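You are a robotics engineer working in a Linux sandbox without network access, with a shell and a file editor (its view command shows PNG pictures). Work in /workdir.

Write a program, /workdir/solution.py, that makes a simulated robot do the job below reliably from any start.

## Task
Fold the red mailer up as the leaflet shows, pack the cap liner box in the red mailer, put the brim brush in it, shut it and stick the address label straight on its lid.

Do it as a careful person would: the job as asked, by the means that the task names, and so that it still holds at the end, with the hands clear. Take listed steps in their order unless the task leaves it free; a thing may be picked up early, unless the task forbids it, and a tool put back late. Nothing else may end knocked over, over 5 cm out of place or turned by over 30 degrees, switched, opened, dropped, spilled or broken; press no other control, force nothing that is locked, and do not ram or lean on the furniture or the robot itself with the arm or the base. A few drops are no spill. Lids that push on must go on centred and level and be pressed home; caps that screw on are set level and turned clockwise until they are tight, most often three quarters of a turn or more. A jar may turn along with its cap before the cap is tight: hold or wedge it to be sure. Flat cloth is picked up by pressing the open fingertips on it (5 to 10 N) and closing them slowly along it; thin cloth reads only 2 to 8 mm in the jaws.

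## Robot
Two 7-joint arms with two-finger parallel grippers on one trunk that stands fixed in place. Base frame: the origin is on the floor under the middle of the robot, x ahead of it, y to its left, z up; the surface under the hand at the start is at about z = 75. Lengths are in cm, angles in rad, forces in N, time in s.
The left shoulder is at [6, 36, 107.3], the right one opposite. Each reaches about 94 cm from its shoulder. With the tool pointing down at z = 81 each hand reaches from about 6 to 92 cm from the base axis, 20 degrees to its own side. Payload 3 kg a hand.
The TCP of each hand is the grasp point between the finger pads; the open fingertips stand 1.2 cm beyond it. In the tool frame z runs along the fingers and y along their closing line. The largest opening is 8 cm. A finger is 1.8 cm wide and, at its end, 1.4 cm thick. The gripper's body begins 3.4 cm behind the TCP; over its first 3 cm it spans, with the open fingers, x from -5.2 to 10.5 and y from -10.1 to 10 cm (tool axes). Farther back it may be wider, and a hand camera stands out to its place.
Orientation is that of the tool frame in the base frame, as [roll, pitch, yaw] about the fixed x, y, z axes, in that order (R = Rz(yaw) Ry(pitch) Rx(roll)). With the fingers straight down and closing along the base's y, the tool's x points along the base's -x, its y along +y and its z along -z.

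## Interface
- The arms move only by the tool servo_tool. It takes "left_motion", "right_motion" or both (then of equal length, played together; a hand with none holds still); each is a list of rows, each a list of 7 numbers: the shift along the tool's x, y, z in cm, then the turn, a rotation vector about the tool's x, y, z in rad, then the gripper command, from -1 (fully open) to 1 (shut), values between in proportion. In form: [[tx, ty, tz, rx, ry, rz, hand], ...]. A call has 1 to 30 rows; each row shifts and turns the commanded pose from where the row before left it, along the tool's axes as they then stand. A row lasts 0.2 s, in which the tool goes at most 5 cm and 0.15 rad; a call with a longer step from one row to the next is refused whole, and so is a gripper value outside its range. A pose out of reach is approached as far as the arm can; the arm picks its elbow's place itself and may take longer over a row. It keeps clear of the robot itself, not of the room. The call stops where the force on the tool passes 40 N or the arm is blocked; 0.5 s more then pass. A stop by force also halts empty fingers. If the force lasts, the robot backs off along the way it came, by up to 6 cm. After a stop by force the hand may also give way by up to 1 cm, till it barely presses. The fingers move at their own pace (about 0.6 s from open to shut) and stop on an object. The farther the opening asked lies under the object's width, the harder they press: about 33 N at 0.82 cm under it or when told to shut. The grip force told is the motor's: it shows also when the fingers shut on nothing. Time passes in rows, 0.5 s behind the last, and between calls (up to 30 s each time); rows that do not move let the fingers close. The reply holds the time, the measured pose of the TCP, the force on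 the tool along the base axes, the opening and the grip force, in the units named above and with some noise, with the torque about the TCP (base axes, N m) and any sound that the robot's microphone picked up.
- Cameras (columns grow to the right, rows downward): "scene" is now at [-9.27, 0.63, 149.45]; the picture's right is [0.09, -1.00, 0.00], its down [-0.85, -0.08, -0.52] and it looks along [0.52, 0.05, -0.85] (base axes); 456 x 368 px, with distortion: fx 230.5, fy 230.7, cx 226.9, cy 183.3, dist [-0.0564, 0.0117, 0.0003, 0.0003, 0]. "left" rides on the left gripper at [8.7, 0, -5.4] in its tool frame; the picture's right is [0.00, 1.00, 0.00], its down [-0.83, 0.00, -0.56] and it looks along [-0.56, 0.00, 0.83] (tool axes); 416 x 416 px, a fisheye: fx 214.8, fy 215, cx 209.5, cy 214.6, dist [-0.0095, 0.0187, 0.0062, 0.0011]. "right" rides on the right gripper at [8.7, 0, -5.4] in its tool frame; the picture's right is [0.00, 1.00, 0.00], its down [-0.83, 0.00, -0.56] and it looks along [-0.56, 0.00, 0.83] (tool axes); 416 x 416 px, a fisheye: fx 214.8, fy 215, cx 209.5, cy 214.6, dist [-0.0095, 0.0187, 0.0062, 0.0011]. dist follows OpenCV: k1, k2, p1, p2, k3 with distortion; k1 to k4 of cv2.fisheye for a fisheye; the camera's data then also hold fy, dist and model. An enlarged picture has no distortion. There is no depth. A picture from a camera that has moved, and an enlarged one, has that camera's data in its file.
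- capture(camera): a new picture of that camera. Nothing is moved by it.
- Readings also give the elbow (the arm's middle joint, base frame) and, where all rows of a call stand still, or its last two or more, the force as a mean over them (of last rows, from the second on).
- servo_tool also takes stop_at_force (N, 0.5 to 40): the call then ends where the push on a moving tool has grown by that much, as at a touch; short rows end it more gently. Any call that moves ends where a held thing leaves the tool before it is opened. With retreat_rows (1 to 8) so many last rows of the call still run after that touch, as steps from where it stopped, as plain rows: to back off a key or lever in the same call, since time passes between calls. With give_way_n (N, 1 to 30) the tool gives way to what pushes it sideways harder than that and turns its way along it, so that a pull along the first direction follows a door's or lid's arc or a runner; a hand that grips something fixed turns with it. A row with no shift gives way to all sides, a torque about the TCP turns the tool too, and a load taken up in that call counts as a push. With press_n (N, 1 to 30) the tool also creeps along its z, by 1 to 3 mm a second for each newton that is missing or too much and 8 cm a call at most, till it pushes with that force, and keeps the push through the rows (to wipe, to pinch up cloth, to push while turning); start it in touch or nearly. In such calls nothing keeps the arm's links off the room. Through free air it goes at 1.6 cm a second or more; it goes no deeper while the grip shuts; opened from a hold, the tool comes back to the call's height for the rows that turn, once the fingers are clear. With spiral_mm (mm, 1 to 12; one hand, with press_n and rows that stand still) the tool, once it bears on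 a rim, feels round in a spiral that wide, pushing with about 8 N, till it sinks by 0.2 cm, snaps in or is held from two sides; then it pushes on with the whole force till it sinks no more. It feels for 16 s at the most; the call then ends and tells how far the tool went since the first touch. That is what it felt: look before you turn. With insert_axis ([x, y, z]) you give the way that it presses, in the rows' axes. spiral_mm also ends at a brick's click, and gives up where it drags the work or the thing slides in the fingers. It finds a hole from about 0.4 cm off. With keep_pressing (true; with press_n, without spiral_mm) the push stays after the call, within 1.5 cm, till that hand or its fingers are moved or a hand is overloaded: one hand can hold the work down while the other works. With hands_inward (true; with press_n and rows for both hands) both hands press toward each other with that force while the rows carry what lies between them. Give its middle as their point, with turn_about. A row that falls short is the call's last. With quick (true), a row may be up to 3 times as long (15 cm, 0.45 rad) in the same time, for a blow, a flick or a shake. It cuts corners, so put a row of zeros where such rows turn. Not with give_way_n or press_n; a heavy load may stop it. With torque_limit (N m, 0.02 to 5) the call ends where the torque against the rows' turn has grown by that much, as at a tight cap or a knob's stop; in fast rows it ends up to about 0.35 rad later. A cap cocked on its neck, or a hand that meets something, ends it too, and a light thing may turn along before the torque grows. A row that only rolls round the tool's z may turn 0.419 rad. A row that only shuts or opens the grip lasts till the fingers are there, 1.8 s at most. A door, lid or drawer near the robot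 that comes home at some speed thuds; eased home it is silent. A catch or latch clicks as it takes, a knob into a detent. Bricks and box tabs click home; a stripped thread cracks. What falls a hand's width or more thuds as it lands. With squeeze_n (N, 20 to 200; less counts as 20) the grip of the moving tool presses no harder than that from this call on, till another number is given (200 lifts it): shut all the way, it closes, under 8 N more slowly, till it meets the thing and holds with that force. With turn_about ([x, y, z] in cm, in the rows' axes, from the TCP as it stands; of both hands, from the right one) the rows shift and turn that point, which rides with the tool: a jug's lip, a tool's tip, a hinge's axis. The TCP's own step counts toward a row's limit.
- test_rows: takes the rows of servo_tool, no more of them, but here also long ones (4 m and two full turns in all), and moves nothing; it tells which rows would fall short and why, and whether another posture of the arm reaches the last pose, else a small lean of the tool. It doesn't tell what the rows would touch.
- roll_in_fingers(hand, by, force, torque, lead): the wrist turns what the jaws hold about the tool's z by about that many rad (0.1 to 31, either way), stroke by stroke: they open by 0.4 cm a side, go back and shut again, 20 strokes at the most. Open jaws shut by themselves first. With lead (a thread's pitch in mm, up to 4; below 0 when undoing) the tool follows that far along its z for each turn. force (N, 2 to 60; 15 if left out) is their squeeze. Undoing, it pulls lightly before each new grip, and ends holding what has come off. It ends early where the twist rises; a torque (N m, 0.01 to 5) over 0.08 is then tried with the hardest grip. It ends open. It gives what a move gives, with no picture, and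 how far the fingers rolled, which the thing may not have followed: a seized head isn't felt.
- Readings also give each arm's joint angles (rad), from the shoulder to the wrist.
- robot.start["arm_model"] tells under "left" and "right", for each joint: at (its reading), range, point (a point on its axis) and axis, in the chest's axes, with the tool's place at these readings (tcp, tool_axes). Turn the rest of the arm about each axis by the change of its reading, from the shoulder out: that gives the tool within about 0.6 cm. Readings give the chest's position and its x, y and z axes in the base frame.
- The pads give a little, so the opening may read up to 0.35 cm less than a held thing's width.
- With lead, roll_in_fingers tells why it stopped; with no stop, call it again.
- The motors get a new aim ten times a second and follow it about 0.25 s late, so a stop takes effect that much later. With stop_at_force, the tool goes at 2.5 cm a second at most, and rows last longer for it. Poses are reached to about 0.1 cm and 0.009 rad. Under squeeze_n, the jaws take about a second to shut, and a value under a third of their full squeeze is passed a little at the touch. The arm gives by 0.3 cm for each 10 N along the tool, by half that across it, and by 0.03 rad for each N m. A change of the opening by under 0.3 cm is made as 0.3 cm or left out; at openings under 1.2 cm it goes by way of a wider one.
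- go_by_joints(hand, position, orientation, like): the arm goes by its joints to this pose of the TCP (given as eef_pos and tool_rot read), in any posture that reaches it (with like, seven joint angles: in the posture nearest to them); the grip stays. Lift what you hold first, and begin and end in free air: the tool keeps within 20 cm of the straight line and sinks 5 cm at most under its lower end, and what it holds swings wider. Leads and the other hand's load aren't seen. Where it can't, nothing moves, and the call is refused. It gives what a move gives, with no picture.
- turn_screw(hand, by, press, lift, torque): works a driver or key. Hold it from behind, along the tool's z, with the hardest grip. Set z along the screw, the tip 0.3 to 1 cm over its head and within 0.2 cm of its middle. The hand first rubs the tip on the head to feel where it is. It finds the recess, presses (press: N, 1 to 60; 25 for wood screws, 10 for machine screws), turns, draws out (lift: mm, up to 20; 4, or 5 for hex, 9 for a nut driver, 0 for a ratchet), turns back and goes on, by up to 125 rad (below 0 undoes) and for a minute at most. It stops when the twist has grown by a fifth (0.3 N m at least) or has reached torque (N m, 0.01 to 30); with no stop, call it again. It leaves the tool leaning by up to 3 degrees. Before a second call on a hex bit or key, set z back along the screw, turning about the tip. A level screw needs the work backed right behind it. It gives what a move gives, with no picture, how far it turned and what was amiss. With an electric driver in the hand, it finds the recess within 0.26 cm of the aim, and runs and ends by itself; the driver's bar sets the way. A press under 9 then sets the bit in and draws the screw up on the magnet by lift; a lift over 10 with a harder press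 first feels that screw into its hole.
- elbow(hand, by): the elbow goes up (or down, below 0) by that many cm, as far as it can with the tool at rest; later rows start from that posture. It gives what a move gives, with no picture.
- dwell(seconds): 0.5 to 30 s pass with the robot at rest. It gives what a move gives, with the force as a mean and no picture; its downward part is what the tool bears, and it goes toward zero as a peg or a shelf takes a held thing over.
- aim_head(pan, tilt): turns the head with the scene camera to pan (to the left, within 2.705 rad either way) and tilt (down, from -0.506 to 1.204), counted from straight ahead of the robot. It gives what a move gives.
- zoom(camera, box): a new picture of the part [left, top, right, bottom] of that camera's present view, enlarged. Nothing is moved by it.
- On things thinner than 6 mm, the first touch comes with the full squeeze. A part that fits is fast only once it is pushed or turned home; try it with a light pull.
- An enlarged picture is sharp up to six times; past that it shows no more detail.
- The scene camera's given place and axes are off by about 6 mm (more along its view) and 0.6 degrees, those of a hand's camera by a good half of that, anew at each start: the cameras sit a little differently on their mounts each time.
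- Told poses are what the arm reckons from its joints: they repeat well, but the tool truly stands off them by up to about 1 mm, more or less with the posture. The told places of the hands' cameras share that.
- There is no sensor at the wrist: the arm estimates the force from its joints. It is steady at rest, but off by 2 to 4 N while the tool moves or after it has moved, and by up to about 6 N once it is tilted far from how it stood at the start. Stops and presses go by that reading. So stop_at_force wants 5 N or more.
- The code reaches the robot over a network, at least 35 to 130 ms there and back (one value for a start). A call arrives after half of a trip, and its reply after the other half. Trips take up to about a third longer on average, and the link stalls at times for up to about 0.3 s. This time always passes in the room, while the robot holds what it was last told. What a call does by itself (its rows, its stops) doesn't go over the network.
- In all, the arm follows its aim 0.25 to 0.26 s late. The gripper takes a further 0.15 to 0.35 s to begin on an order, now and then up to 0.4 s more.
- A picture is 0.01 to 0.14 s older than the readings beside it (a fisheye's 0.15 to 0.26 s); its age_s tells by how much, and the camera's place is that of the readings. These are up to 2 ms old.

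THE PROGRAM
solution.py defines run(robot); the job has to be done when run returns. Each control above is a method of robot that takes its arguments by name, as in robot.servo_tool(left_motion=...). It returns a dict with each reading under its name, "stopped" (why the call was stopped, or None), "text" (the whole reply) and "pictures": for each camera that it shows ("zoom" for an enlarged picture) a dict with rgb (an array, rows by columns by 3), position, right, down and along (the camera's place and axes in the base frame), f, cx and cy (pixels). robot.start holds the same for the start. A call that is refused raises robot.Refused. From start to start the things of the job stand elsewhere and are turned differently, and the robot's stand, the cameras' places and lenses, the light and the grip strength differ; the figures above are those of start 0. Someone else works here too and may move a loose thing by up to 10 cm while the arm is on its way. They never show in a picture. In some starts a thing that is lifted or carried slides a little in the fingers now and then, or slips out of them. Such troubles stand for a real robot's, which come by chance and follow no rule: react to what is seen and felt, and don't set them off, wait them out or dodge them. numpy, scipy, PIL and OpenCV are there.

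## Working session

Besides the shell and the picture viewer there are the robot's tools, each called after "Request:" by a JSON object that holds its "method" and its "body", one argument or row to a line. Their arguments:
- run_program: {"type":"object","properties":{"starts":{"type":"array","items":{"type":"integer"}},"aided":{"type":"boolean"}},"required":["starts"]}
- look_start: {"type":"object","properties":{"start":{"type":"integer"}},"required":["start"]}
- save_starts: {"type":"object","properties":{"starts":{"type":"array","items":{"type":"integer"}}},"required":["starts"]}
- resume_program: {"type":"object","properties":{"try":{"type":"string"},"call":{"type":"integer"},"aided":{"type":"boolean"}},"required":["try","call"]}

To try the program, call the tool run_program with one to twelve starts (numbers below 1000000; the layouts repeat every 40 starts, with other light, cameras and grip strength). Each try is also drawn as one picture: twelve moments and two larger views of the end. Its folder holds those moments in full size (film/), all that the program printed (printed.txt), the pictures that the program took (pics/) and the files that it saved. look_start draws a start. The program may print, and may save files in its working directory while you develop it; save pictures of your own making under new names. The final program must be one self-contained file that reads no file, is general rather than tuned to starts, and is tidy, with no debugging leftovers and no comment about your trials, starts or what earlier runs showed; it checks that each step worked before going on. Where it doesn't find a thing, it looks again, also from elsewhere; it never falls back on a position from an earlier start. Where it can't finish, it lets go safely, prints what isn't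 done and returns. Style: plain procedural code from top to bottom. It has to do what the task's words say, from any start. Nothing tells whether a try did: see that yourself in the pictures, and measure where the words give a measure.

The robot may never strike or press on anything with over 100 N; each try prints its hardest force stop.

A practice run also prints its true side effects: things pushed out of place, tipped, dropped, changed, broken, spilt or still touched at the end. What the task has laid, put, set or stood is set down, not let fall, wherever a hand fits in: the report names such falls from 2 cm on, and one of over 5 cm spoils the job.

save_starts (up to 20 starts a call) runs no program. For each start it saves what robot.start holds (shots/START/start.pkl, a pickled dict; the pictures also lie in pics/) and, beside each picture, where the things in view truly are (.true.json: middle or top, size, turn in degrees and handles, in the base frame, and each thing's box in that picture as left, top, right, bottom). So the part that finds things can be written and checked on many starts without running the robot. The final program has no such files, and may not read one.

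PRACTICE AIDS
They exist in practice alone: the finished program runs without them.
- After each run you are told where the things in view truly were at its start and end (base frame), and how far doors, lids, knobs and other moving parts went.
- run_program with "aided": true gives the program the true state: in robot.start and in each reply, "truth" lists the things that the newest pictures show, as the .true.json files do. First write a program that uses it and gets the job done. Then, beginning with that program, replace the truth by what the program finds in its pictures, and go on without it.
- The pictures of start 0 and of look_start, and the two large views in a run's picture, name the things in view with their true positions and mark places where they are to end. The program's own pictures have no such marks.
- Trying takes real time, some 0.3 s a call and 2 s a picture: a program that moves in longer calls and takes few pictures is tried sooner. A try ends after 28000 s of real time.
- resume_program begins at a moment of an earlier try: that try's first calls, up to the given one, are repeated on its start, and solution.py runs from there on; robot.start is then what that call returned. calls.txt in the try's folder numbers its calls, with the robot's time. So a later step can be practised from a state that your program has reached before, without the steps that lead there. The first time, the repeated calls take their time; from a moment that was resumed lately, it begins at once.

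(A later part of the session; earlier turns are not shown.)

Request:
{"method": "run_program", "body": {
  "starts": [236,237,238,239,240,241,242,243,244,245,246,248]
}}

```text
start 236: the program ran to its end; ended at 719 s after 456 calls; force stops 0; side effects: none; picture: runs/110_start236/film.png
truly, at the start (base frame, cm): red mailer middle [56.3, 17.3, 75.1], turned -58.0 degrees; cap liner box middle [69.4, -17.5, 76.6], turned 90.0 degrees; red mailer inside top [56.6, 17.5, 75.3], turned -58.0 degrees; brim brush middle [76.9, -17.5, 76.7], turned 90.0 degrees; address label middle [58.3, -17.6, 83.3], turned 90.0 degrees; red mailer back wall middle [63.1, 21.4, 75.1], turned to -0.0 degrees (shut 90.0, open 0.0); red mailer left back ear middle [57.6, 30.0, 75.1], turned to 0.0 degrees (shut 90.0, open 0.0); red mailer lid middle [69.7, 25.5, 75.1], turned to -0.0 degrees (shut 90.0, open 0.0); red mailer left lid wing middle [64.7, 33.5, 75.1], turned to 0.0 degrees (shut 90.0, open 0.0); red mailer left outer wall middle [50.3, 27.0, 75.1], turned to -0.0 degrees (shut 90.0, open 0.0); label feeder middle [54.3, -17.6, 79.5], turned 90.0 degrees; red mailer left wall top middle [48.5, 29.9, 75.1], turned to -0.0 degrees (shut 90.0, open 0.0); red mailer right back ear middle [68.2, 12.7, 75.1], turned to 0.0 degrees (shut 90.0, open 0.0); red mailer left inner wall middle [46.8, 32.7, 75.1], turned to -0.0 degrees (shut 90.0, open 0.0); red mailer front wall middle [49.5, 13.1, 75.1], turned to 0.0 degrees (shut 90.0, open 0.0); red mailer right lid wing middle [74.6, 17.5, 75.1], turned to 0.0 degrees (shut 90.0, open 0.0)
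truly, at the end (base frame, cm): address label middle [51.7, 17.9, 81.2], turned -107.0 degrees; red mailer right wall top middle [49.6, 13.0, 81.2], turned to 94.8 degrees (shut 90.0, open 0.0); red mailer left wall top middle [54.3, 28.3, 81.3], turned to 89.3 degrees (shut 90.0, open 0.0); red mailer right outer wall middle [49.5, 12.7, 78.2], turned to 89.6 degrees (shut 90.0, open 0.0); red mailer right lid wing middle [50.0, 13.8, 78.8], turned to 91.1 degrees (shut 90.0, open 0.0); red mailer right inner wall middle [49.7, 13.3, 78.2], turned to 84.5 degrees (shut 90.0, open 0.0); red mailer left outer wall middle [54.4, 28.6, 78.2], turned to 89.5 degrees (shut 90.0, open 0.0); red mailer left inner wall middle [54.2, 27.9, 78.3], turned to 90.0 degrees (shut 90.0, open 0.0); red mailer lid middle [52.0, 20.6, 81.0], turned to 91.5 degrees (shut 90.0, open 0.0); red mailer front wall middle [47.2, 22.1, 78.2], turned to 89.2 degrees (shut 90.0, open 0.0); red mailer tuck flap middle [47.5, 22.0, 78.1], turned to 88.1 degrees (shut 90.0, open 0.0); red mailer back wall middle [56.6, 19.2, 78.2], turned to 91.3 degrees (shut 90.0, open 0.0); label feeder middle [54.3, -17.6, 79.5], turned 90.0 degrees; box lid middle [81.3, 55.8, 85.0], turned -88.0 degrees; baseball cap middle [82.2, 56.4, 79.9], its own corners [[67.3, 62.9, 76.5], [68.3, 48.0, 76.3], [89.3, 48.8, 76.5], [95.0, 65.7, 81.2]], 68% lying open; parcel board middle [63.9, -17.6, 75.4], turned 90.0 degrees
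truly, parts that move: red mailer back wall turns from 90 (shut) to 0 (open) degrees: -0 at the start, -0 to 152.2 on the way, 91.3 at the end; red mailer left back ear turns from 90 (shut) to 0 (open) degrees: 0 at the start, -40.3 to 148.3 on the way, 89.4 at the end; red mailer lid turns from 90 (shut) to 0 (open) degrees: -0 at the start, -76.1 to 91.5 on the way, 91.5 at the end; red mailer left lid wing turns from 90 (shut) to 0 (open) degrees: 0 at the start, -0.3 to 158.8 on the way, 92 at the end; red mailer left outer wall turns from 90 (shut) to 0 (open) degrees: -0 at the start, -0.6 to 90.4 on the way, 89.5 at the end; red mailer left wall top turns from 90 (shut) to 0 (open) degrees: -0 at the start, -0.2 to 96.8 on the way, 89.3 at the end; red mailer right back ear turns from 90 (shut) to 0 (open) degrees: 0 at the start, -40.3 to 145.1 on the way, 89.4 at the end; red mailer left inner wall turns from 90 (shut) to 0 (open) degrees: -0 at the start, -0 to 109.4 on the way, 90 at the end
The mailer is folded, packed, shut and labelled.

start 237: the program ran to its end; ended at 775 s after 497 calls; force stops 0; side effects: none; picture: runs/110_start237/film.png
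truly, at the start (base frame, cm): red mailer middle [56.9, 17.1, 75.1], turned -136.0 degrees; cap liner box middle [57.5, -15.7, 76.6], turned -101.0 degrees; red mailer inside top [57.2, 16.8, 75.3], turned -136.0 degrees; brim brush middle [50.1, -14.3, 76.7], turned -101.0 degrees; address label middle [68.3, -17.7, 83.3], turned -101.0 degrees; label feeder middle [72.3, -18.5, 79.5], turned -101.0 degrees; red mailer front wall middle [51.4, 22.8, 75.1], turned to 0.0 degrees (shut 90.0, open 0.0); red mailer left front ear middle [58.7, 29.8, 75.1], turned to -0.0 degrees (shut 90.0, open 0.0); red mailer left outer wall middle [65.1, 25.1, 75.1], turned to -0.0 degrees (shut 90.0, open 0.0); red mailer left wall top middle [67.5, 27.4, 75.1], turned to -0.0 degrees (shut 90.0, open 0.0); red mailer left back ear middle [69.6, 18.6, 75.1], turned to 0.0 degrees (shut 90.0, open 0.0); red mailer back wall middle [62.5, 11.4, 75.1], turned to -0.0 degrees (shut 90.0, open 0.0); red mailer left inner wall middle [69.9, 29.7, 75.1], turned to -0.0 degrees (shut 90.0, open 0.0); parcel board middle [62.9, -16.7, 75.4], turned -101.0 degrees; red mailer right front ear middle [44.2, 15.6, 75.1], turned to -0.0 degrees (shut 90.0, open 0.0); red mailer right outer wall middle [48.7, 9.2, 75.1], turned to -0.0 degrees (shut 90.0, open 0.0)
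truly, at the end (base frame, cm): address label middle [50.2, 18.0, 81.2], turned -89.0 degrees; red mailer left wall top middle [49.9, 28.8, 81.3], turned to 87.7 degrees (shut 90.0, open 0.0); red mailer right wall top middle [50.3, 12.8, 81.2], turned to 94.4 degrees (shut 90.0, open 0.0); red mailer left outer wall middle [49.9, 29.2, 78.2], turned to 89.5 degrees (shut 90.0, open 0.0); red mailer right front ear middle [47.5, 12.7, 78.1], turned to 89.4 degrees (shut 90.0, open 0.0); red mailer right outer wall middle [50.3, 12.5, 78.2], turned to 89.6 degrees (shut 90.0, open 0.0); red mailer left inner wall middle [49.9, 28.5, 78.3], turned to 91.6 degrees (shut 90.0, open 0.0); red mailer right lid wing middle [50.4, 13.7, 78.8], turned to 91.9 degrees (shut 90.0, open 0.0); red mailer right inner wall middle [50.3, 13.2, 78.2], turned to 84.9 degrees (shut 90.0, open 0.0); red mailer lid middle [50.1, 20.8, 81.0], turned to 91.5 degrees (shut 90.0, open 0.0); red mailer front wall middle [45.1, 20.7, 78.2], turned to 89.2 degrees (shut 90.0, open 0.0); red mailer tuck flap middle [45.4, 20.7, 78.1], turned to 88.1 degrees (shut 90.0, open 0.0); red mailer back wall middle [54.9, 20.9, 78.2], turned to 91.2 degrees (shut 90.0, open 0.0); parcel board middle [62.9, -16.7, 75.4], turned -101.0 degrees; box lid middle [76.3, 55.8, 85.0], turned -88.0 degrees; baseball cap middle [77.2, 56.4, 79.9], its own corners [[62.3, 62.9, 76.5], [63.3, 48.0, 76.3], [84.3, 48.8, 76.5], [90.0, 65.7, 81.2]], 68% lying open
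truly, parts that move: red mailer front wall turns from 90 (shut) to 0 (open) degrees: 0 at the start, 0 to 146.2 on the way, 89.2 at the end; red mailer left front ear turns from 90 (shut) to 0 (open) degrees: -0 at the start, -22 to 150.2 on the way, 89.4 at the end; red mailer left outer wall turns from 90 (shut) to 0 (open) degrees: -0 at the start, -1.1 to 90.4 on the way, 89.5 at the end; red mailer left wall top turns from 90 (shut) to 0 (open) degrees: -0 at the start, -0 to 98.1 on the way, 87.7 at the end; red mailer left back ear turns from 90 (shut) to 0 (open) degrees: 0 at the start, -45 to 149.1 on the way, 89.4 at the end; red mailer back wall turns from 90 (shut) to 0 (open) degrees: -0 at the start, -0.1 to 153.4 on the way, 91.2 at the end; red mailer left inner wall turns from 90 (shut) to 0 (open) degrees: -0 at the start, -0 to 108.5 on the way, 91.6 at the end; red mailer right front ear turns from 90 (shut) to 0 (open) degrees: -0 at the start, -22 to 150 on the way, 89.4 at the end
The mailer is folded, packed, shut and labelled.

start 238: the program ran to its end; ended at 711 s after 409 calls; force stops 0; side effects: none; picture: runs/110_start238/film.png
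truly, at the start (base frame, cm): red mailer middle [59.4, 13.7, 75.1], turned -111.0 degrees; cap liner box middle [55.9, -19.1, 76.6], turned -92.0 degrees; red mailer inside top [59.8, 13.6, 75.3], turned -111.0 degrees; brim brush middle [48.4, -18.8, 76.7], turned -92.0 degrees; address label middle [66.9, -19.4, 83.3], turned -92.0 degrees; red mailer left outer wall middle [63.5, 24.3, 75.1], turned to -0.0 degrees (shut 90.0, open 0.0); red mailer left wall top middle [64.7, 27.5, 75.1], turned to -0.0 degrees (shut 90.0, open 0.0); red mailer left inner wall middle [65.9, 30.6, 75.1], turned to -0.0 degrees (shut 90.0, open 0.0); red mailer left back ear middle [70.3, 20.4, 75.1], turned to 0.0 degrees (shut 90.0, open 0.0); red mailer left front ear middle [55.7, 25.9, 75.1], turned to -0.0 degrees (shut 90.0, open 0.0); red mailer back wall middle [66.8, 10.8, 75.1], turned to -0.0 degrees (shut 90.0, open 0.0); red mailer left lid wing middle [77.4, 16.9, 75.1], turned to 0.0 degrees (shut 90.0, open 0.0); red mailer front wall middle [52.0, 16.5, 75.1], turned to 0.0 degrees (shut 90.0, open 0.0); red mailer lid middle [74.1, 8.1, 75.1], turned to -0.0 degrees (shut 90.0, open 0.0); parcel board middle [61.4, -19.2, 75.4], turned -92.0 degrees; label feeder middle [71.0, -19.5, 79.5], turned -92.0 degrees
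truly, at the end (base frame, cm): red mailer middle [50.3, 16.1, 75.1], turned -90.0 degrees; cap liner box middle [54.1, -9.2, 76.4], turned -76.0 degrees; red mailer inside top [50.7, 16.0, 75.3], turned -90.0 degrees; brim brush middle [48.4, -18.8, 76.7], turned -92.0 degrees; address label middle [66.9, -19.4, 83.3], turned -92.0 degrees; red mailer left lid wing middle [58.0, 23.2, 85.7], turned to 90.9 degrees (shut 90.0, open 0.0); label feeder middle [71.0, -19.5, 79.5], turned -92.0 degrees; parcel board middle [61.4, -19.2, 75.4], turned -92.0 degrees; red mailer left wall top middle [50.4, 24.1, 81.3], turned to 89.6 degrees (shut 90.0, open 0.0); cap brush middle [70.9, -37.8, 76.6], turned -62.0 degrees; red mailer left outer wall middle [50.4, 24.4, 78.2], turned to 89.5 degrees (shut 90.0, open 0.0); red mailer left front ear middle [47.6, 24.1, 78.1], turned to 89.4 degrees (shut 90.0, open 0.0); red mailer left inner wall middle [50.4, 23.7, 78.3], turned to 89.7 degrees (shut 90.0, open 0.0); box lid middle [76.3, 55.8, 85.0], turned -88.0 degrees; red mailer left back ear middle [53.2, 24.0, 78.1], turned to 89.4 degrees (shut 90.0, open 0.0); red mailer tuck flap middle [63.3, 16.0, 89.2], turned to 51.9 degrees (shut 90.0, open 0.0)
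truly, parts that move: red mailer left outer wall turns from 90 (shut) to 0 (open) degrees: -0 at the start, -0 to 90.4 on the way, 89.5 at the end; red mailer left wall top turns from 90 (shut) to 0 (open) degrees: -0 at the start, -0 to 96.7 on the way, 89.6 at the end; red mailer left inner wall turns from 90 (shut) to 0 (open) degrees: -0 at the start, -0 to 109.7 on the way, 89.7 at the end; red mailer left back ear turns from 90 (shut) to 0 (open) degrees: 0 at the start, -43.1 to 149.1 on the way, 89.4 at the end; red mailer left front ear turns from 90 (shut) to 0 (open) degrees: -0 at the start, -22.2 to 154.3 on the way, 89.4 at the end; red mailer back wall turns from 90 (shut) to 0 (open) degrees: -0 at the start, -0 to 152.9 on the way, 89.4 at the end; red mailer left lid wing turns from 90 (shut) to 0 (open) degrees: 0 at the start, -0.1 to 156.7 on the way, 90.9 at the end; red mailer front wall turns from 90 (shut) to 0 (open) degrees: 0 at the start, 0 to 146.3 on the way, 89.9 at the end
Setback in trying to pack the cap liner box: the liner has slipped out.
Stopped: the liner cannot be found. Not done: pack the cap liner box; put the brim brush in; shut the mailer; stick the label on.

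start 239: the program ran to its end; ended at 790 s after 486 calls; force stops 0; side effects: none; picture: runs/110_start239/film.png
truly, at the start (base frame, cm): red mailer middle [53.1, 14.1, 75.1], turned -105.0 degrees; cap liner box middle [44.9, -22.3, 76.6], turned 178.0 degrees; red mailer inside top [53.5, 14.0, 75.3], turned -105.0 degrees; brim brush middle [45.2, -14.8, 76.7], turned 178.0 degrees; address label middle [44.6, -33.4, 83.3], turned 178.0 degrees; red mailer left outer wall middle [56.1, 25.1, 75.1], turned to -0.0 degrees (shut 90.0, open 0.0); red mailer left front ear middle [48.2, 25.9, 75.1], turned to -0.0 degrees (shut 90.0, open 0.0); red mailer left wall top middle [56.9, 28.4, 75.1], turned to -0.0 degrees (shut 90.0, open 0.0); red mailer left back ear middle [63.3, 21.8, 75.1], turned to 0.0 degrees (shut 90.0, open 0.0); red mailer front wall middle [45.4, 16.1, 75.1], turned to 0.0 degrees (shut 90.0, open 0.0); red mailer back wall middle [60.8, 12.0, 75.1], turned to -0.0 degrees (shut 90.0, open 0.0); red mailer left inner wall middle [57.8, 31.5, 75.1], turned to -0.0 degrees (shut 90.0, open 0.0); red mailer left lid wing middle [70.7, 19.1, 75.1], turned to 0.0 degrees (shut 90.0, open 0.0); red mailer lid middle [68.3, 10.0, 75.1], turned to -0.0 degrees (shut 90.0, open 0.0); red mailer right outer wall middle [50.1, 3.1, 75.1], turned to -0.0 degrees (shut 90.0, open 0.0); label feeder middle [44.5, -37.4, 79.5], turned 178.0 degrees
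truly, at the end (base frame, cm): address label middle [51.7, 12.5, 81.2], turned -90.0 degrees; red mailer left wall top middle [51.3, 23.2, 81.3], turned to 87.8 degrees (shut 90.0, open 0.0); red mailer right wall top middle [51.5, 7.2, 81.2], turned to 94.8 degrees (shut 90.0, open 0.0); red mailer right front ear middle [48.7, 7.1, 78.1], turned to 89.4 degrees (shut 90.0, open 0.0); red mailer left outer wall middle [51.3, 23.5, 78.2], turned to 89.5 degrees (shut 90.0, open 0.0); red mailer right outer wall middle [51.6, 6.8, 78.2], turned to 89.6 degrees (shut 90.0, open 0.0); red mailer right lid wing middle [51.7, 8.0, 78.8], turned to 90.4 degrees (shut 90.0, open 0.0); red mailer left inner wall middle [51.3, 22.8, 78.3], turned to 91.5 degrees (shut 90.0, open 0.0); red mailer right inner wall middle [51.5, 7.6, 78.2], turned to 84.5 degrees (shut 90.0, open 0.0); red mailer lid middle [51.5, 15.2, 81.0], turned to 91.5 degrees (shut 90.0, open 0.0); red mailer front wall middle [46.5, 15.1, 78.2], turned to 89.2 degrees (shut 90.0, open 0.0); red mailer tuck flap middle [46.8, 15.1, 78.1], turned to 88.1 degrees (shut 90.0, open 0.0); red mailer back wall middle [56.3, 15.3, 78.2], turned to 91.2 degrees (shut 90.0, open 0.0); parcel board middle [44.8, -27.8, 75.4], turned 178.0 degrees; box lid middle [71.6, 51.0, 85.0], turned -89.0 degrees; baseball cap middle [72.5, 51.5, 79.9], its own corners [[57.7, 58.1, 76.5], [58.5, 43.2, 76.2], [79.6, 43.9, 76.5], [85.6, 60.7, 81.1]], 69% lying open
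truly, parts that move: red mailer left outer wall turns from 90 (shut) to 0 (open) degrees: -0 at the start, -0.8 to 90.4 on the way, 89.5 at the end; red mailer left front ear turns from 90 (shut) to 0 (open) degrees: -0 at the start, -17.3 to 148.7 on the way, 89.4 at the end; red mailer left wall top turns from 90 (shut) to 0 (open) degrees: -0 at the start, -0.1 to 97.4 on the way, 87.8 at the end; red mailer left back ear turns from 90 (shut) to 0 (open) degrees: 0 at the start, -44.6 to 148.5 on the way, 89.4 at the end; red mailer front wall turns from 90 (shut) to 0 (open) degrees: 0 at the start, 0 to 144.4 on the way, 89.2 at the end; red mailer back wall turns from 90 (shut) to 0 (open) degrees: -0 at the start, -0 to 153.4 on the way, 91.2 at the end; red mailer left inner wall turns from 90 (shut) to 0 (open) degrees: -0 at the start, -0 to 109.2 on the way, 91.5 at the end; red mailer left lid wing turns from 90 (shut) to 0 (open) degrees: 0 at the start, -0.6 to 157.1 on the way, 91.3 at the end
The mailer is folded, packed, shut and labelled.

start 240: the program ran to its end; ended at 1404 s after 777 calls; force stops 7, the hardest at 51 N; side effects: none; picture: runs/110_start240/film.png
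truly, at the start (base frame, cm): red mailer middle [61.0, 16.4, 75.1], turned -125.0 degrees; cap liner box middle [55.3, -15.3, 76.6], turned -86.0 degrees; red mailer inside top [61.4, 16.2, 75.3], turned -125.0 degrees; brim brush middle [47.8, -15.8, 76.7], turned -86.0 degrees; address label middle [66.3, -14.6, 83.3], turned -86.0 degrees; red mailer left outer wall middle [67.5, 25.8, 75.1], turned to -0.0 degrees (shut 90.0, open 0.0); red mailer left front ear middle [60.3, 29.2, 75.1], turned to -0.0 degrees (shut 90.0, open 0.0); red mailer left wall top middle [69.4, 28.6, 75.1], turned to -0.0 degrees (shut 90.0, open 0.0); red mailer front wall middle [54.5, 20.9, 75.1], turned to 0.0 degrees (shut 90.0, open 0.0); red mailer left inner wall middle [71.3, 31.3, 75.1], turned to -0.0 degrees (shut 90.0, open 0.0); red mailer left back ear middle [73.2, 20.3, 75.1], turned to 0.0 degrees (shut 90.0, open 0.0); red mailer back wall middle [67.6, 11.9, 75.1], turned to -0.0 degrees (shut 90.0, open 0.0); red mailer left lid wing middle [79.3, 15.2, 75.1], turned to 0.0 degrees (shut 90.0, open 0.0); red mailer right front ear middle [48.9, 12.5, 75.1], turned to -0.0 degrees (shut 90.0, open 0.0); red mailer right outer wall middle [54.6, 7.0, 75.1], turned to -0.0 degrees (shut 90.0, open 0.0); parcel board middle [60.8, -15.0, 75.4], turned -86.0 degrees
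truly, at the end (base frame, cm): red mailer middle [51.4, 20.7, 75.1], turned -92.0 degrees; cap liner box middle [52.0, 20.1, 76.1], turned -94.0 degrees; red mailer inside top [51.8, 20.7, 75.3], turned -92.0 degrees; brim brush middle [50.4, -12.9, 76.7], turned -68.0 degrees; address label middle [66.3, -14.6, 83.3], turned -86.0 degrees; red mailer left lid wing middle [59.0, 27.7, 85.8], turned to 90.6 degrees (shut 90.0, open 0.0); red mailer left wall top middle [51.6, 28.7, 81.2], turned to 92.7 degrees (shut 90.0, open 0.0); label feeder middle [70.3, -14.4, 79.5], turned -86.0 degrees; box lid middle [76.3, 55.8, 85.0], turned -88.0 degrees; parcel board middle [60.7, -15.0, 75.4], turned -86.0 degrees; cap brush middle [70.9, -37.8, 76.6], turned -62.0 degrees; red mailer left outer wall middle [51.6, 29.1, 78.2], turned to 89.5 degrees (shut 90.0, open 0.0); red mailer left front ear middle [48.9, 28.8, 78.1], turned to 89.4 degrees (shut 90.0, open 0.0); red mailer left inner wall middle [51.6, 28.4, 78.3], turned to 86.6 degrees (shut 90.0, open 0.0); red mailer left back ear middle [54.4, 28.6, 78.1], turned to 89.4 degrees (shut 90.0, open 0.0); baseball cap middle [79.4, 55.4, 82.4], its own corners [[66.5, 63.4, 78.8], [66.5, 49.1, 77.7], [87.3, 48.0, 81.0], [87.0, 61.6, 83.2]], 71% lying open
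truly, parts that move: red mailer left outer wall turns from 90 (shut) to 0 (open) degrees: -0 at the start, -0 to 90.4 on the way, 89.5 at the end; red mailer left front ear turns from 90 (shut) to 0 (open) degrees: -0 at the start, -11.7 to 152.1 on the way, 89.4 at the end; red mailer left wall top turns from 90 (shut) to 0 (open) degrees: -0 at the start, -0 to 98.2 on the way, 92.7 at the end; red mailer front wall turns from 90 (shut) to 0 (open) degrees: 0 at the start, 0 to 142.1 on the way, 89.9 at the end; red mailer left inner wall turns from 90 (shut) to 0 (open) degrees: -0 at the start, -0 to 99.7 on the way, 86.6 at the end; red mailer left back ear turns from 90 (shut) to 0 (open) degrees: 0 at the start, -46.9 to 146.1 on the way, 89.4 at the end; red mailer back wall turns from 90 (shut) to 0 (open) degrees: -0 at the start, -0 to 154 on the way, 89.7 at the end; red mailer left lid wing turns from 90 (shut) to 0 (open) degrees: 0 at the start, 0 to 156 on the way, 90.6 at the end
Setback in trying to roll the right wall over its ears: stopped in row 5 (right hand): the force on the tool passed its limit at 46 N (the readings are from after the stop); the commanded pose is now the measured one.
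Setback in trying to roll the right wall over its ears: stopped in row 5 (right hand): the force on the tool passed its limit at 51 N (the readings are from after the stop); the commanded pose is now the measured one.
Setback in trying to roll the right wall over its ears: stopped in row 8 (right hand): the force on the tool passed its limit at 44 N (the readings are from after the stop); the commanded pose is now the measured one.
Setback in trying to roll the right wall over its ears: the right wall has not clicked.
Setback in trying to roll the right wall over its ears: the right wall has not clicked.
Setback in trying to roll the right wall over its ears: the right wall has not clicked.
Setback in trying to pack the cap liner box: the liner is not in the fingers.
Setback in trying to put the brim brush in: the brush has slipped out.
Stopped: the brush cannot be found. Not done: put the brim brush in; shut the mailer; stick the label on.

start 241: the program ran to its end; ended at 736 s after 442 calls; force stops 0; side effects: none; picture: runs/110_start241/film.png
truly, at the start (base frame, cm): red mailer middle [60.9, 20.9, 75.1], turned -103.0 degrees; cap liner box middle [62.8, -11.9, 76.6], turned -74.0 degrees; red mailer inside top [61.3, 20.8, 75.3], turned -103.0 degrees; brim brush middle [55.6, -13.9, 76.7], turned -74.0 degrees; address label middle [73.4, -8.8, 83.3], turned -74.0 degrees; red mailer left front ear middle [55.6, 32.5, 75.1], turned to -0.0 degrees (shut 90.0, open 0.0); red mailer left wall top middle [64.2, 35.3, 75.1], turned to -0.0 degrees (shut 90.0, open 0.0); red mailer left outer wall middle [63.5, 32.0, 75.1], turned to -0.0 degrees (shut 90.0, open 0.0); red mailer left inner wall middle [65.0, 38.5, 75.1],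 turned to -0.0 degrees (shut 90.0, open 0.0); parcel board middle [68.1, -10.4, 75.4], turned -74.0 degrees; label feeder middle [77.3, -7.7, 79.5], turned -74.0 degrees; red mailer left back ear middle [70.8, 29.0, 75.1], turned to 0.0 degrees (shut 90.0, open 0.0); red mailer front wall middle [53.2, 22.7, 75.1], turned to 0.0 degrees (shut 90.0, open 0.0); red mailer right inner wall middle [56.8, 3.3, 75.1], turned to -0.0 degrees (shut 90.0, open 0.0); red mailer back wall middle [68.6, 19.1, 75.1], turned to -0.0 degrees (shut 90.0, open 0.0); red mailer right wall top middle [57.5, 6.5, 75.1], turned to -0.0 degrees (shut 90.0, open 0.0)
truly, at the end (base frame, cm): red mailer middle [52.4, 23.2, 75.1], turned -88.0 degrees; address label middle [52.4, 20.5, 81.2], turned -87.0 degrees; red mailer left wall top middle [52.2, 31.2, 81.3], turned to 89.3 degrees (shut 90.0, open 0.0); red mailer right wall top middle [52.7, 15.2, 81.3], turned to 83.3 degrees (shut 90.0, open 0.0); red mailer right front ear middle [49.9, 15.1, 78.1], turned to 89.4 degrees (shut 90.0, open 0.0); red mailer left outer wall middle [52.2, 31.5, 78.2], turned to 89.5 degrees (shut 90.0, open 0.0); red mailer right outer wall middle [52.7, 14.8, 78.2], turned to 89.6 degrees (shut 90.0, open 0.0); red mailer right lid wing middle [52.8, 16.0, 78.8], turned to 91.1 degrees (shut 90.0, open 0.0); red mailer right inner wall middle [52.7, 15.5, 78.4], turned to 96.0 degrees (shut 90.0, open 0.0); red mailer left inner wall middle [52.2, 30.8, 78.3], turned to 90.1 degrees (shut 90.0, open 0.0); red mailer lid middle [52.5, 23.2, 81.0], turned to 91.5 degrees (shut 90.0, open 0.0); red mailer front wall middle [47.5, 23.0, 78.2], turned to 89.2 degrees (shut 90.0, open 0.0); red mailer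 tuck flap middle [47.8, 23.0, 78.1], turned to 88.1 degrees (shut 90.0, open 0.0); red mailer back wall middle [57.3, 23.3, 78.2], turned to 91.2 degrees (shut 90.0, open 0.0); parcel board middle [67.9, -10.4, 75.4], turned -74.0 degrees; label feeder middle [77.2, -7.8, 79.5], turned -74.0 degrees
truly, parts that move: red mailer left front ear turns from 90 (shut) to 0 (open) degrees: -0 at the start, -23.1 to 153.9 on the way, 89.4 at the end; red mailer left wall top turns from 90 (shut) to 0 (open) degrees: -0 at the start, -0 to 97.1 on the way, 89.3 at the end; red mailer left outer wall turns from 90 (shut) to 0 (open) degrees: -0 at the start, -0 to 90.4 on the way, 89.5 at the end; red mailer left inner wall turns from 90 (shut) to 0 (open) degrees: -0 at the start, -0 to 108 on the way, 90.1 at the end; red mailer left back ear turns from 90 (shut) to 0 (open) degrees: 0 at the start, -42 to 147.1 on the way, 89.4 at the end; red mailer front wall turns from 90 (shut) to 0 (open) degrees: 0 at the start, -0.1 to 146.6 on the way, 89.2 at the end; red mailer right inner wall turns from 90 (shut) to 0 (open) degrees: -0 at the start, -0 to 110.4 on the way, 96 at the end; red mailer back wall turns from 90 (shut) to 0 (open) degrees: -0 at the start, -0 to 152.6 on the way, 91.2 at the end
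The mailer is folded, packed, shut and labelled.

start 242: the program ran to its end; ended at 790 s after 470 calls; force stops 1, the hardest at 40 N; side effects: none; picture: runs/110_start242/film.png
truly, at the start (base frame, cm): red mailer middle [63.2, 31.0, 75.1], turned -79.0 degrees; cap liner box middle [62.2, -3.2, 76.6], turned -84.0 degrees; red mailer inside top [63.6, 31.1, 75.3], turned -79.0 degrees; brim brush middle [54.8, -4.0, 76.7], turned -84.0 degrees; address label middle [73.2, -1.9, 83.3], turned -84.0 degrees; red mailer left front ear middle [53.6, 39.4, 75.1], turned to -0.0 degrees (shut 90.0, open 0.0); red mailer front wall middle [55.4, 29.4, 75.1], turned to 0.0 degrees (shut 90.0, open 0.0); red mailer left outer wall middle [61.0, 42.2, 75.1], turned to -0.0 degrees (shut 90.0, open 0.0); red mailer left wall top middle [60.3, 45.5, 75.1], turned to -0.0 degrees (shut 90.0, open 0.0); parcel board middle [67.7, -2.6, 75.4], turned -84.0 degrees; label feeder middle [77.2, -1.5, 79.5], turned -84.0 degrees; cap brush middle [75.9, -27.8, 76.6], turned -62.0 degrees; red mailer left inner wall middle [59.6, 48.7, 75.1], turned to -0.0 degrees (shut 90.0, open 0.0); red mailer right front ear middle [57.5, 19.5, 75.1], turned to -0.0 degrees (shut 90.0, open 0.0); red mailer left back ear middle [68.9, 42.4, 75.1], turned to 0.0 degrees (shut 90.0, open 0.0); red mailer back wall middle [71.0, 32.5, 75.1], turned to -0.0 degrees (shut 90.0, open 0.0)
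truly, at the end (base frame, cm): address label middle [51.5, 28.0, 81.2], turned -88.0 degrees; red mailer left wall top middle [51.1, 38.8, 81.3], turned to 89.3 degrees (shut 90.0, open 0.0); red mailer right wall top middle [51.6, 22.8, 81.2], turned to 94.8 degrees (shut 90.0, open 0.0); red mailer left outer wall middle [51.1, 39.1, 78.2], turned to 89.5 degrees (shut 90.0, open 0.0); red mailer left lid wing middle [51.3, 38.0, 78.8], turned to 89.4 degrees (shut 90.0, open 0.0); red mailer right outer wall middle [51.6, 22.4, 78.2], turned to 89.6 degrees (shut 90.0, open 0.0); red mailer left inner wall middle [51.1, 38.4, 78.3], turned to 90.0 degrees (shut 90.0, open 0.0); red mailer right lid wing middle [51.8, 23.7, 78.8], turned to 91.9 degrees (shut 90.0, open 0.0); red mailer right inner wall middle [51.6, 23.1, 78.2], turned to 84.5 degrees (shut 90.0, open 0.0); red mailer lid middle [51.4, 30.8, 81.0], turned to 91.5 degrees (shut 90.0, open 0.0); red mailer front wall middle [46.4, 30.6, 78.2], turned to 89.3 degrees (shut 90.0, open 0.0); red mailer tuck flap middle [46.7, 30.6, 78.1], turned to 88.1 degrees (shut 90.0, open 0.0); red mailer back wall middle [56.2, 30.9, 78.2], turned to 91.1 degrees (shut 90.0, open 0.0); parcel board middle [67.6, -2.6, 75.4], turned -84.0 degrees; label feeder middle [77.2, -1.5, 79.5], turned -84.0 degrees; box lid middle [81.3, 65.8, 85.0], turned -88.0 degrees
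truly, parts that move: red mailer left front ear turns from 90 (shut) to 0 (open) degrees: -0 at the start, -21.8 to 150.8 on the way, 89.4 at the end; red mailer front wall turns from 90 (shut) to 0 (open) degrees: 0 at the start, 0 to 146.1 on the way, 89.3 at the end; red mailer left outer wall turns from 90 (shut) to 0 (open) degrees: -0 at the start, -1.8 to 90.4 on the way, 89.5 at the end; red mailer left wall top turns from 90 (shut) to 0 (open) degrees: -0 at the start, -0 to 97.5 on the way, 89.3 at the end; red mailer left inner wall turns from 90 (shut) to 0 (open) degrees: -0 at the start, -0 to 105.2 on the way, 90 at the end; red mailer right front ear turns from 90 (shut) to 0 (open) degrees: -0 at the start, -21.8 to 150.7 on the way, 89.4 at the end; red mailer left back ear turns from 90 (shut) to 0 (open) degrees: 0 at the start, -43.6 to 144.7 on the way, 89.4 at the end; red mailer back wall turns from 90 (shut) to 0 (open) degrees: -0 at the start, -1.3 to 153.1 on the way, 91.1 at the end
Setback in trying to pack the cap liner box: the liner has been moved.
The mailer is folded, packed, shut and labelled.

start 243: the program ran to its end; ended at 816 s after 502 calls; force stops 0; side effects: none; picture: runs/110_start243/film.png
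truly, at the start (base frame, cm): red mailer middle [49.7, 20.3, 75.1], turned -111.0 degrees; cap liner box middle [52.3, -9.6, 76.6], turned -84.0 degrees; red mailer inside top [50.1, 20.2, 75.3], turned -111.0 degrees; brim brush middle [44.9, -10.5, 76.7], turned -84.0 degrees; address label middle [63.3, -8.4, 83.3], turned -84.0 degrees; label feeder middle [67.3, -8.0, 79.5], turned -84.0 degrees; parcel board middle [57.8, -9.0, 75.4], turned -84.0 degrees; red mailer left outer wall middle [53.9, 30.9, 75.1], turned to -0.0 degrees (shut 90.0, open 0.0); red mailer left wall top middle [55.2, 34.1, 75.1], turned to -0.0 degrees (shut 90.0, open 0.0); red mailer left back ear middle [60.7, 26.9, 75.1], turned to 0.0 degrees (shut 90.0, open 0.0); red mailer left inner wall middle [56.4, 37.1, 75.1], turned to -0.0 degrees (shut 90.0, open 0.0); red mailer left front ear middle [46.2, 32.6, 75.1], turned to -0.0 degrees (shut 90.0, open 0.0); red mailer right lid wing middle [60.9, 5.8, 75.1], turned to 0.0 degrees (shut 90.0, open 0.0); red mailer back wall middle [57.2, 17.4, 75.1], turned to -0.0 degrees (shut 90.0, open 0.0); red mailer front wall middle [42.4, 23.2, 75.1], turned to 0.0 degrees (shut 90.0, open 0.0); red mailer left lid wing middle [67.8, 23.3, 75.1], turned to 0.0 degrees (shut 90.0, open 0.0)
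truly, at the end (base frame, cm): address label middle [50.8, 21.7, 81.2], turned -89.0 degrees; red mailer left wall top middle [50.4, 32.8, 81.3], turned to 86.6 degrees (shut 90.0, open 0.0); red mailer right wall top middle [50.6, 16.7, 81.2], turned to 94.7 degrees (shut 90.0, open 0.0); red mailer left outer wall middle [50.4, 33.1, 78.2], turned to 89.6 degrees (shut 90.0, open 0.0); red mailer right outer wall middle [50.6, 16.4, 78.2], turned to 89.6 degrees (shut 90.0, open 0.0); red mailer left inner wall middle [50.4, 32.4, 78.3], turned to 92.7 degrees (shut 90.0, open 0.0); red mailer right lid wing middle [50.7, 17.6, 78.8], turned to 91.4 degrees (shut 90.0, open 0.0); red mailer right inner wall middle [50.6, 17.1, 78.2], turned to 84.6 degrees (shut 90.0, open 0.0); red mailer lid middle [50.5, 24.8, 81.0], turned to 91.5 degrees (shut 90.0, open 0.0); red mailer front wall middle [45.5, 24.7, 78.2], turned to 89.4 degrees (shut 90.0, open 0.0); red mailer tuck flap middle [45.8, 24.7, 78.1], turned to 88.1 degrees (shut 90.0, open 0.0); red mailer back wall middle [55.3, 24.8, 78.2], turned to 91.1 degrees (shut 90.0, open 0.0); parcel board middle [57.8, -9.0, 75.4], turned -84.0 degrees; label feeder middle [67.3, -8.0, 79.5], turned -84.0 degrees; box lid middle [71.6, 60.9, 85.0], turned -88.0 degrees; baseball cap middle [72.5, 61.5, 79.9], its own corners [[57.6, 68.0, 76.5], [58.5, 53.1, 76.3], [79.6, 53.9, 76.5], [85.4, 70.8, 81.1]], 68% lying open
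truly, parts that move: red mailer left outer wall turns from 90 (shut) to 0 (open) degrees: -0 at the start, -0 to 90.4 on the way, 89.6 at the end; red mailer left wall top turns from 90 (shut) to 0 (open) degrees: -0 at the start, -0 to 97.9 on the way, 86.6 at the end; red mailer left back ear turns from 90 (shut) to 0 (open) degrees: 0 at the start, -54.9 to 146.7 on the way, 89.4 at the end; red mailer left inner wall turns from 90 (shut) to 0 (open) degrees: -0 at the start, -0 to 108.6 on the way, 92.7 at the end; red mailer left front ear turns from 90 (shut) to 0 (open) degrees: -0 at the start, -20.5 to 152.2 on the way, 89.4 at the end; red mailer right lid wing turns from 90 (shut) to 0 (open) degrees: 0 at the start, 0 to 157.4 on the way, 91.4 at the end; red mailer back wall turns from 90 (shut) to 0 (open) degrees: -0 at the start, -0 to 156.3 on the way, 91.1 at the end; red mailer front wall turns from 90 (shut) to 0 (open) degrees: 0 at the start, 0 to 145.6 on the way, 89.4 at the end
Setback in trying to pack the cap liner box: the liner has been moved.
The mailer is folded, packed, shut and labelled.

start 244: the program ran to its end; ended at 722 s after 453 calls; force stops 0; side effects: none; picture: runs/110_start244/film.png
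truly, at the start (base frame, cm): red mailer middle [54.1, 22.5, 75.1], turned -65.0 degrees; cap liner box middle [52.6, -12.3, 76.6], turned -90.0 degrees; red mailer inside top [54.5, 22.7, 75.3], turned -65.0 degrees; brim brush middle [45.1, -12.3, 76.7], turned -90.0 degrees; address label middle [63.6, -12.2, 83.3], turned -90.0 degrees; red mailer back wall middle [61.3, 25.9, 75.1], turned to -0.0 degrees (shut 90.0, open 0.0); red mailer left back ear middle [56.9, 35.0, 75.1], turned to 0.0 degrees (shut 90.0, open 0.0); parcel board middle [58.1, -12.3, 75.4], turned -90.0 degrees; red mailer right back ear middle [65.5, 16.7, 75.1], turned to 0.0 degrees (shut 90.0, open 0.0); red mailer lid middle [68.4, 29.2, 75.1], turned to -0.0 degrees (shut 90.0, open 0.0); label feeder middle [67.7, -12.2, 79.5], turned -90.0 degrees; red mailer left outer wall middle [49.3, 32.8, 75.1], turned to -0.0 degrees (shut 90.0, open 0.0); red mailer front wall middle [47.0, 19.1, 75.1], turned to 0.0 degrees (shut 90.0, open 0.0); red mailer right outer wall middle [59.0, 12.2, 75.1], turned to -0.0 degrees (shut 90.0, open 0.0); red mailer left lid wing middle [64.3, 37.7, 75.1], turned to 0.0 degrees (shut 90.0, open 0.0); red mailer right lid wing middle [72.4, 20.7, 75.1], turned to 0.0 degrees (shut 90.0, open 0.0)
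truly, at the end (base frame, cm): address label middle [51.4, 19.3, 81.2], turned -90.0 degrees; red mailer right wall top middle [51.4, 13.9, 81.2], turned to 94.4 degrees (shut 90.0, open 0.0); red mailer left wall top middle [51.3, 29.9, 81.3], turned to 89.1 degrees (shut 90.0, open 0.0); red mailer right outer wall middle [51.4, 13.6, 78.2], turned to 89.6 degrees (shut 90.0, open 0.0); red mailer left outer wall middle [51.3, 30.3, 78.2], turned to 89.5 degrees (shut 90.0, open 0.0); red mailer right lid wing middle [51.5, 14.8, 78.8], turned to 91.3 degrees (shut 90.0, open 0.0); red mailer left inner wall middle [51.3, 29.6, 78.3], turned to 90.2 degrees (shut 90.0, open 0.0); red mailer right inner wall middle [51.4, 14.3, 78.2], turned to 85.0 degrees (shut 90.0, open 0.0); red mailer lid middle [51.3, 21.9, 81.0], turned to 91.5 degrees (shut 90.0, open 0.0); red mailer front wall middle [46.4, 21.9, 78.2], turned to 89.2 degrees (shut 90.0, open 0.0); red mailer tuck flap middle [46.7, 21.9, 78.1], turned to 88.1 degrees (shut 90.0, open 0.0); red mailer back wall middle [56.2, 21.9, 78.2], turned to 91.3 degrees (shut 90.0, open 0.0); parcel board middle [58.0, -12.3, 75.4], turned -90.0 degrees; label feeder middle [67.6, -12.2, 79.5], turned -90.0 degrees; box lid middle [76.3, 60.8, 85.0], turned -88.0 degrees; baseball cap middle [77.2, 61.4, 79.9], its own corners [[62.3, 68.0, 76.5], [63.3, 53.0, 76.3], [84.3, 53.8, 76.5], [90.0, 70.7, 81.2]], 68% lying open
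truly, parts that move: red mailer back wall turns from 90 (shut) to 0 (open) degrees: -0 at the start, -0 to 153.6 on the way, 91.3 at the end; red mailer left back ear turns from 90 (shut) to 0 (open) degrees: 0 at the start, -45.5 to 147.5 on the way, 89.4 at the end; red mailer right back ear turns from 90 (shut) to 0 (open) degrees: 0 at the start, -45.5 to 145 on the way, 89.4 at the end; red mailer lid turns from 90 (shut) to 0 (open) degrees: -0 at the start, -76.9 to 91.5 on the way, 91.5 at the end; red mailer left outer wall turns from 90 (shut) to 0 (open) degrees: -0 at the start, -0 to 90.3 on the way, 89.5 at the end; red mailer front wall turns from 90 (shut) to 0 (open) degrees: 0 at the start, 0 to 146.9 on the way, 89.2 at the end; red mailer right outer wall turns from 90 (shut) to 0 (open) degrees: -0 at the start, -0.7 to 90.4 on the way, 89.6 at the end; red mailer left lid wing turns from 90 (shut) to 0 (open) degrees: 0 at the start, -0.1 to 156.5 on the way, 90.7 at the end
The mailer is folded, packed, shut and labelled.

start 245: the program ran to its end; ended at 800 s after 488 calls; force stops 0; side effects: none; picture: runs/110_start245/film.png
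truly, at the start (base frame, cm): red mailer middle [55.2, 20.4, 75.1], turned -86.0 degrees; cap liner box middle [57.8, -15.7, 76.6], turned -77.0 degrees; red mailer inside top [55.6, 20.4, 75.3], turned -86.0 degrees; brim brush middle [50.5, -17.4, 76.7], turned -77.0 degrees; address label middle [68.6, -13.2, 83.3], turned -77.0 degrees; label feeder middle [72.5, -12.2, 79.5], turned -77.0 degrees; parcel board middle [63.2, -14.5, 75.4], turned -77.0 degrees; red mailer left outer wall middle [54.3, 31.8, 75.1], turned to -0.0 degrees (shut 90.0, open 0.0); red mailer left wall top middle [54.1, 35.2, 75.1], turned to -0.0 degrees (shut 90.0, open 0.0); red mailer left front ear middle [46.6, 29.9, 75.1], turned to -0.0 degrees (shut 90.0, open 0.0); red mailer left back ear middle [62.2, 31.1, 75.1], turned to 0.0 degrees (shut 90.0, open 0.0); red mailer left inner wall middle [53.8, 38.4, 75.1], turned to -0.0 degrees (shut 90.0, open 0.0); red mailer front wall middle [47.3, 19.8, 75.1], turned to 0.0 degrees (shut 90.0, open 0.0); red mailer back wall middle [63.1, 21.0, 75.1], turned to -0.0 degrees (shut 90.0, open 0.0); red mailer left lid wing middle [70.1, 31.0, 75.1], turned to 0.0 degrees (shut 90.0, open 0.0); cap brush middle [70.9, -37.8, 76.6], turned -62.0 degrees
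truly, at the end (base frame, cm): address label middle [51.2, 16.2, 81.2], turned -89.0 degrees; red mailer left wall top middle [50.9, 26.8, 81.3], turned to 85.9 degrees (shut 90.0, open 0.0); red mailer right wall top middle [51.1, 10.8, 81.2], turned to 94.8 degrees (shut 90.0, open 0.0); red mailer left outer wall middle [50.9, 27.1, 78.2], turned to 89.6 degrees (shut 90.0, open 0.0); red mailer right outer wall middle [51.1, 10.4, 78.2], turned to 89.6 degrees (shut 90.0, open 0.0); red mailer left inner wall middle [51.0, 26.4, 78.3], turned to 93.4 degrees (shut 90.0, open 0.0); red mailer right lid wing middle [51.3, 11.6, 78.8], turned to 91.2 degrees (shut 90.0, open 0.0); red mailer right inner wall middle [51.1, 11.1, 78.2], turned to 84.5 degrees (shut 90.0, open 0.0); red mailer lid middle [51.1, 18.8, 81.0], turned to 91.5 degrees (shut 90.0, open 0.0); red mailer front wall middle [46.1, 18.7, 78.2], turned to 89.2 degrees (shut 90.0, open 0.0); red mailer tuck flap middle [46.4, 18.7, 78.1], turned to 88.1 degrees (shut 90.0, open 0.0); red mailer back wall middle [55.9, 18.8, 78.2], turned to 91.2 degrees (shut 90.0, open 0.0); parcel board middle [63.2, -14.5, 75.4], turned -77.0 degrees; label feeder middle [72.5, -12.3, 79.5], turned -77.0 degrees; box lid middle [76.3, 55.8, 85.0], turned -88.0 degrees; baseball cap middle [77.2, 56.4, 79.9], its own corners [[62.3, 62.9, 76.5], [63.3, 48.0, 76.3], [84.3, 48.8, 76.5], [90.0, 65.7, 81.2]], 68% lying open
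truly, parts that move: red mailer left outer wall turns from 90 (shut) to 0 (open) degrees: -0 at the start, -0.5 to 90.4 on the way, 89.6 at the end; red mailer left wall top turns from 90 (shut) to 0 (open) degrees: -0 at the start, -0.1 to 97 on the way, 85.9 at the end; red mailer left front ear turns from 90 (shut) to 0 (open) degrees: -0 at the start, -13.4 to 150.2 on the way, 89.4 at the end; red mailer left back ear turns from 90 (shut) to 0 (open) degrees: 0 at the start, -46.6 to 148 on the way, 89.4 at the end; red mailer left inner wall turns from 90 (shut) to 0 (open) degrees: -0 at the start, -0 to 109.2 on the way, 93.4 at the end; red mailer front wall turns from 90 (shut) to 0 (open) degrees: 0 at the start, 0 to 142.9 on the way, 89.2 at the end; red mailer back wall turns from 90 (shut) to 0 (open) degrees: -0 at the start, -0 to 153.9 on the way, 91.2 at the end; red mailer left lid wing turns from 90 (shut) to 0 (open) degrees: 0 at the start, -0.1 to 157.5 on the way, 91.5 at the end
The mailer is folded, packed, shut and labelled.

start 246: the program ran to its end; ended at 866 s after 507 calls; force stops 0; side effects: none; picture: runs/110_start246/film.png
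truly, at the start (base frame, cm): red mailer middle [59.9, 22.1, 75.1], turned -124.0 degrees; cap liner box middle [69.7, -11.5, 76.6], turned 85.0 degrees; red mailer inside top [60.2, 21.9, 75.3], turned -124.0 degrees; brim brush middle [77.2, -12.1, 76.7], turned 85.0 degrees; address label middle [58.7, -10.7, 83.3], turned 85.0 degrees; label feeder middle [54.7, -10.4, 79.5], turned 85.0 degrees; parcel board middle [64.3, -11.1, 75.4], turned 85.0 degrees; red mailer front wall middle [53.3, 26.5, 75.1], turned to 0.0 degrees (shut 90.0, open 0.0); cap brush middle [70.9, -32.8, 76.6], turned -62.0 degrees; red mailer left front ear middle [59.1, 34.9, 75.1], turned to -0.0 degrees (shut 90.0, open 0.0); red mailer right front ear middle [47.8, 18.1, 75.1], turned to -0.0 degrees (shut 90.0, open 0.0); red mailer left outer wall middle [66.3, 31.6, 75.1], turned to -0.0 degrees (shut 90.0, open 0.0); red mailer right outer wall middle [53.5, 12.6, 75.1], turned to -0.0 degrees (shut 90.0, open 0.0); red mailer left wall top middle [68.1, 34.4, 75.1], turned to -0.0 degrees (shut 90.0, open 0.0); red mailer right wall top middle [51.6, 9.8, 75.1], turned to -0.0 degrees (shut 90.0, open 0.0); red mailer back wall middle [66.5, 17.7, 75.1], turned to -0.0 degrees (shut 90.0, open 0.0)
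truly, at the end (base frame, cm): address label middle [50.0, 25.8, 81.2], turned -106.0 degrees; red mailer right wall top middle [48.4, 20.8, 81.2], turned to 94.8 degrees (shut 90.0, open 0.0); red mailer left wall top middle [53.1, 36.1, 81.3], turned to 89.8 degrees (shut 90.0, open 0.0); red mailer right outer wall middle [48.3, 20.4, 78.2], turned to 89.6 degrees (shut 90.0, open 0.0); red mailer right lid wing middle [48.8, 21.6, 78.8], turned to 91.9 degrees (shut 90.0, open 0.0); red mailer right inner wall middle [48.5, 21.1, 78.2], turned to 84.5 degrees (shut 90.0, open 0.0); red mailer left outer wall middle [53.2, 36.4, 78.2], turned to 89.5 degrees (shut 90.0, open 0.0); red mailer left inner wall middle [53.0, 35.7, 78.3], turned to 89.5 degrees (shut 90.0, open 0.0); red mailer lid middle [50.8, 28.4, 81.0], turned to 91.5 degrees (shut 90.0, open 0.0); red mailer front wall middle [46.0, 29.9, 78.2], turned to 89.2 degrees (shut 90.0, open 0.0); red mailer tuck flap middle [46.3, 29.8, 78.1], turned to 88.1 degrees (shut 90.0, open 0.0); red mailer back wall middle [55.4, 27.0, 78.2], turned to 91.2 degrees (shut 90.0, open 0.0); label feeder middle [54.7, -10.3, 79.5], turned 86.0 degrees; box lid middle [76.3, 61.1, 85.0], turned -90.0 degrees; baseball cap middle [77.2, 61.6, 79.9], its own corners [[62.5, 68.4, 76.5], [63.2, 53.5, 76.2], [84.2, 53.9, 76.5], [90.2, 70.6, 81.2]], 69% lying open; baseball cap middle [79.4, 60.6, 82.4], its own corners [[66.7, 68.8, 78.8], [66.4, 54.5, 77.7], [87.2, 53.0, 81.0], [87.1, 66.6, 83.2]], 71% lying open
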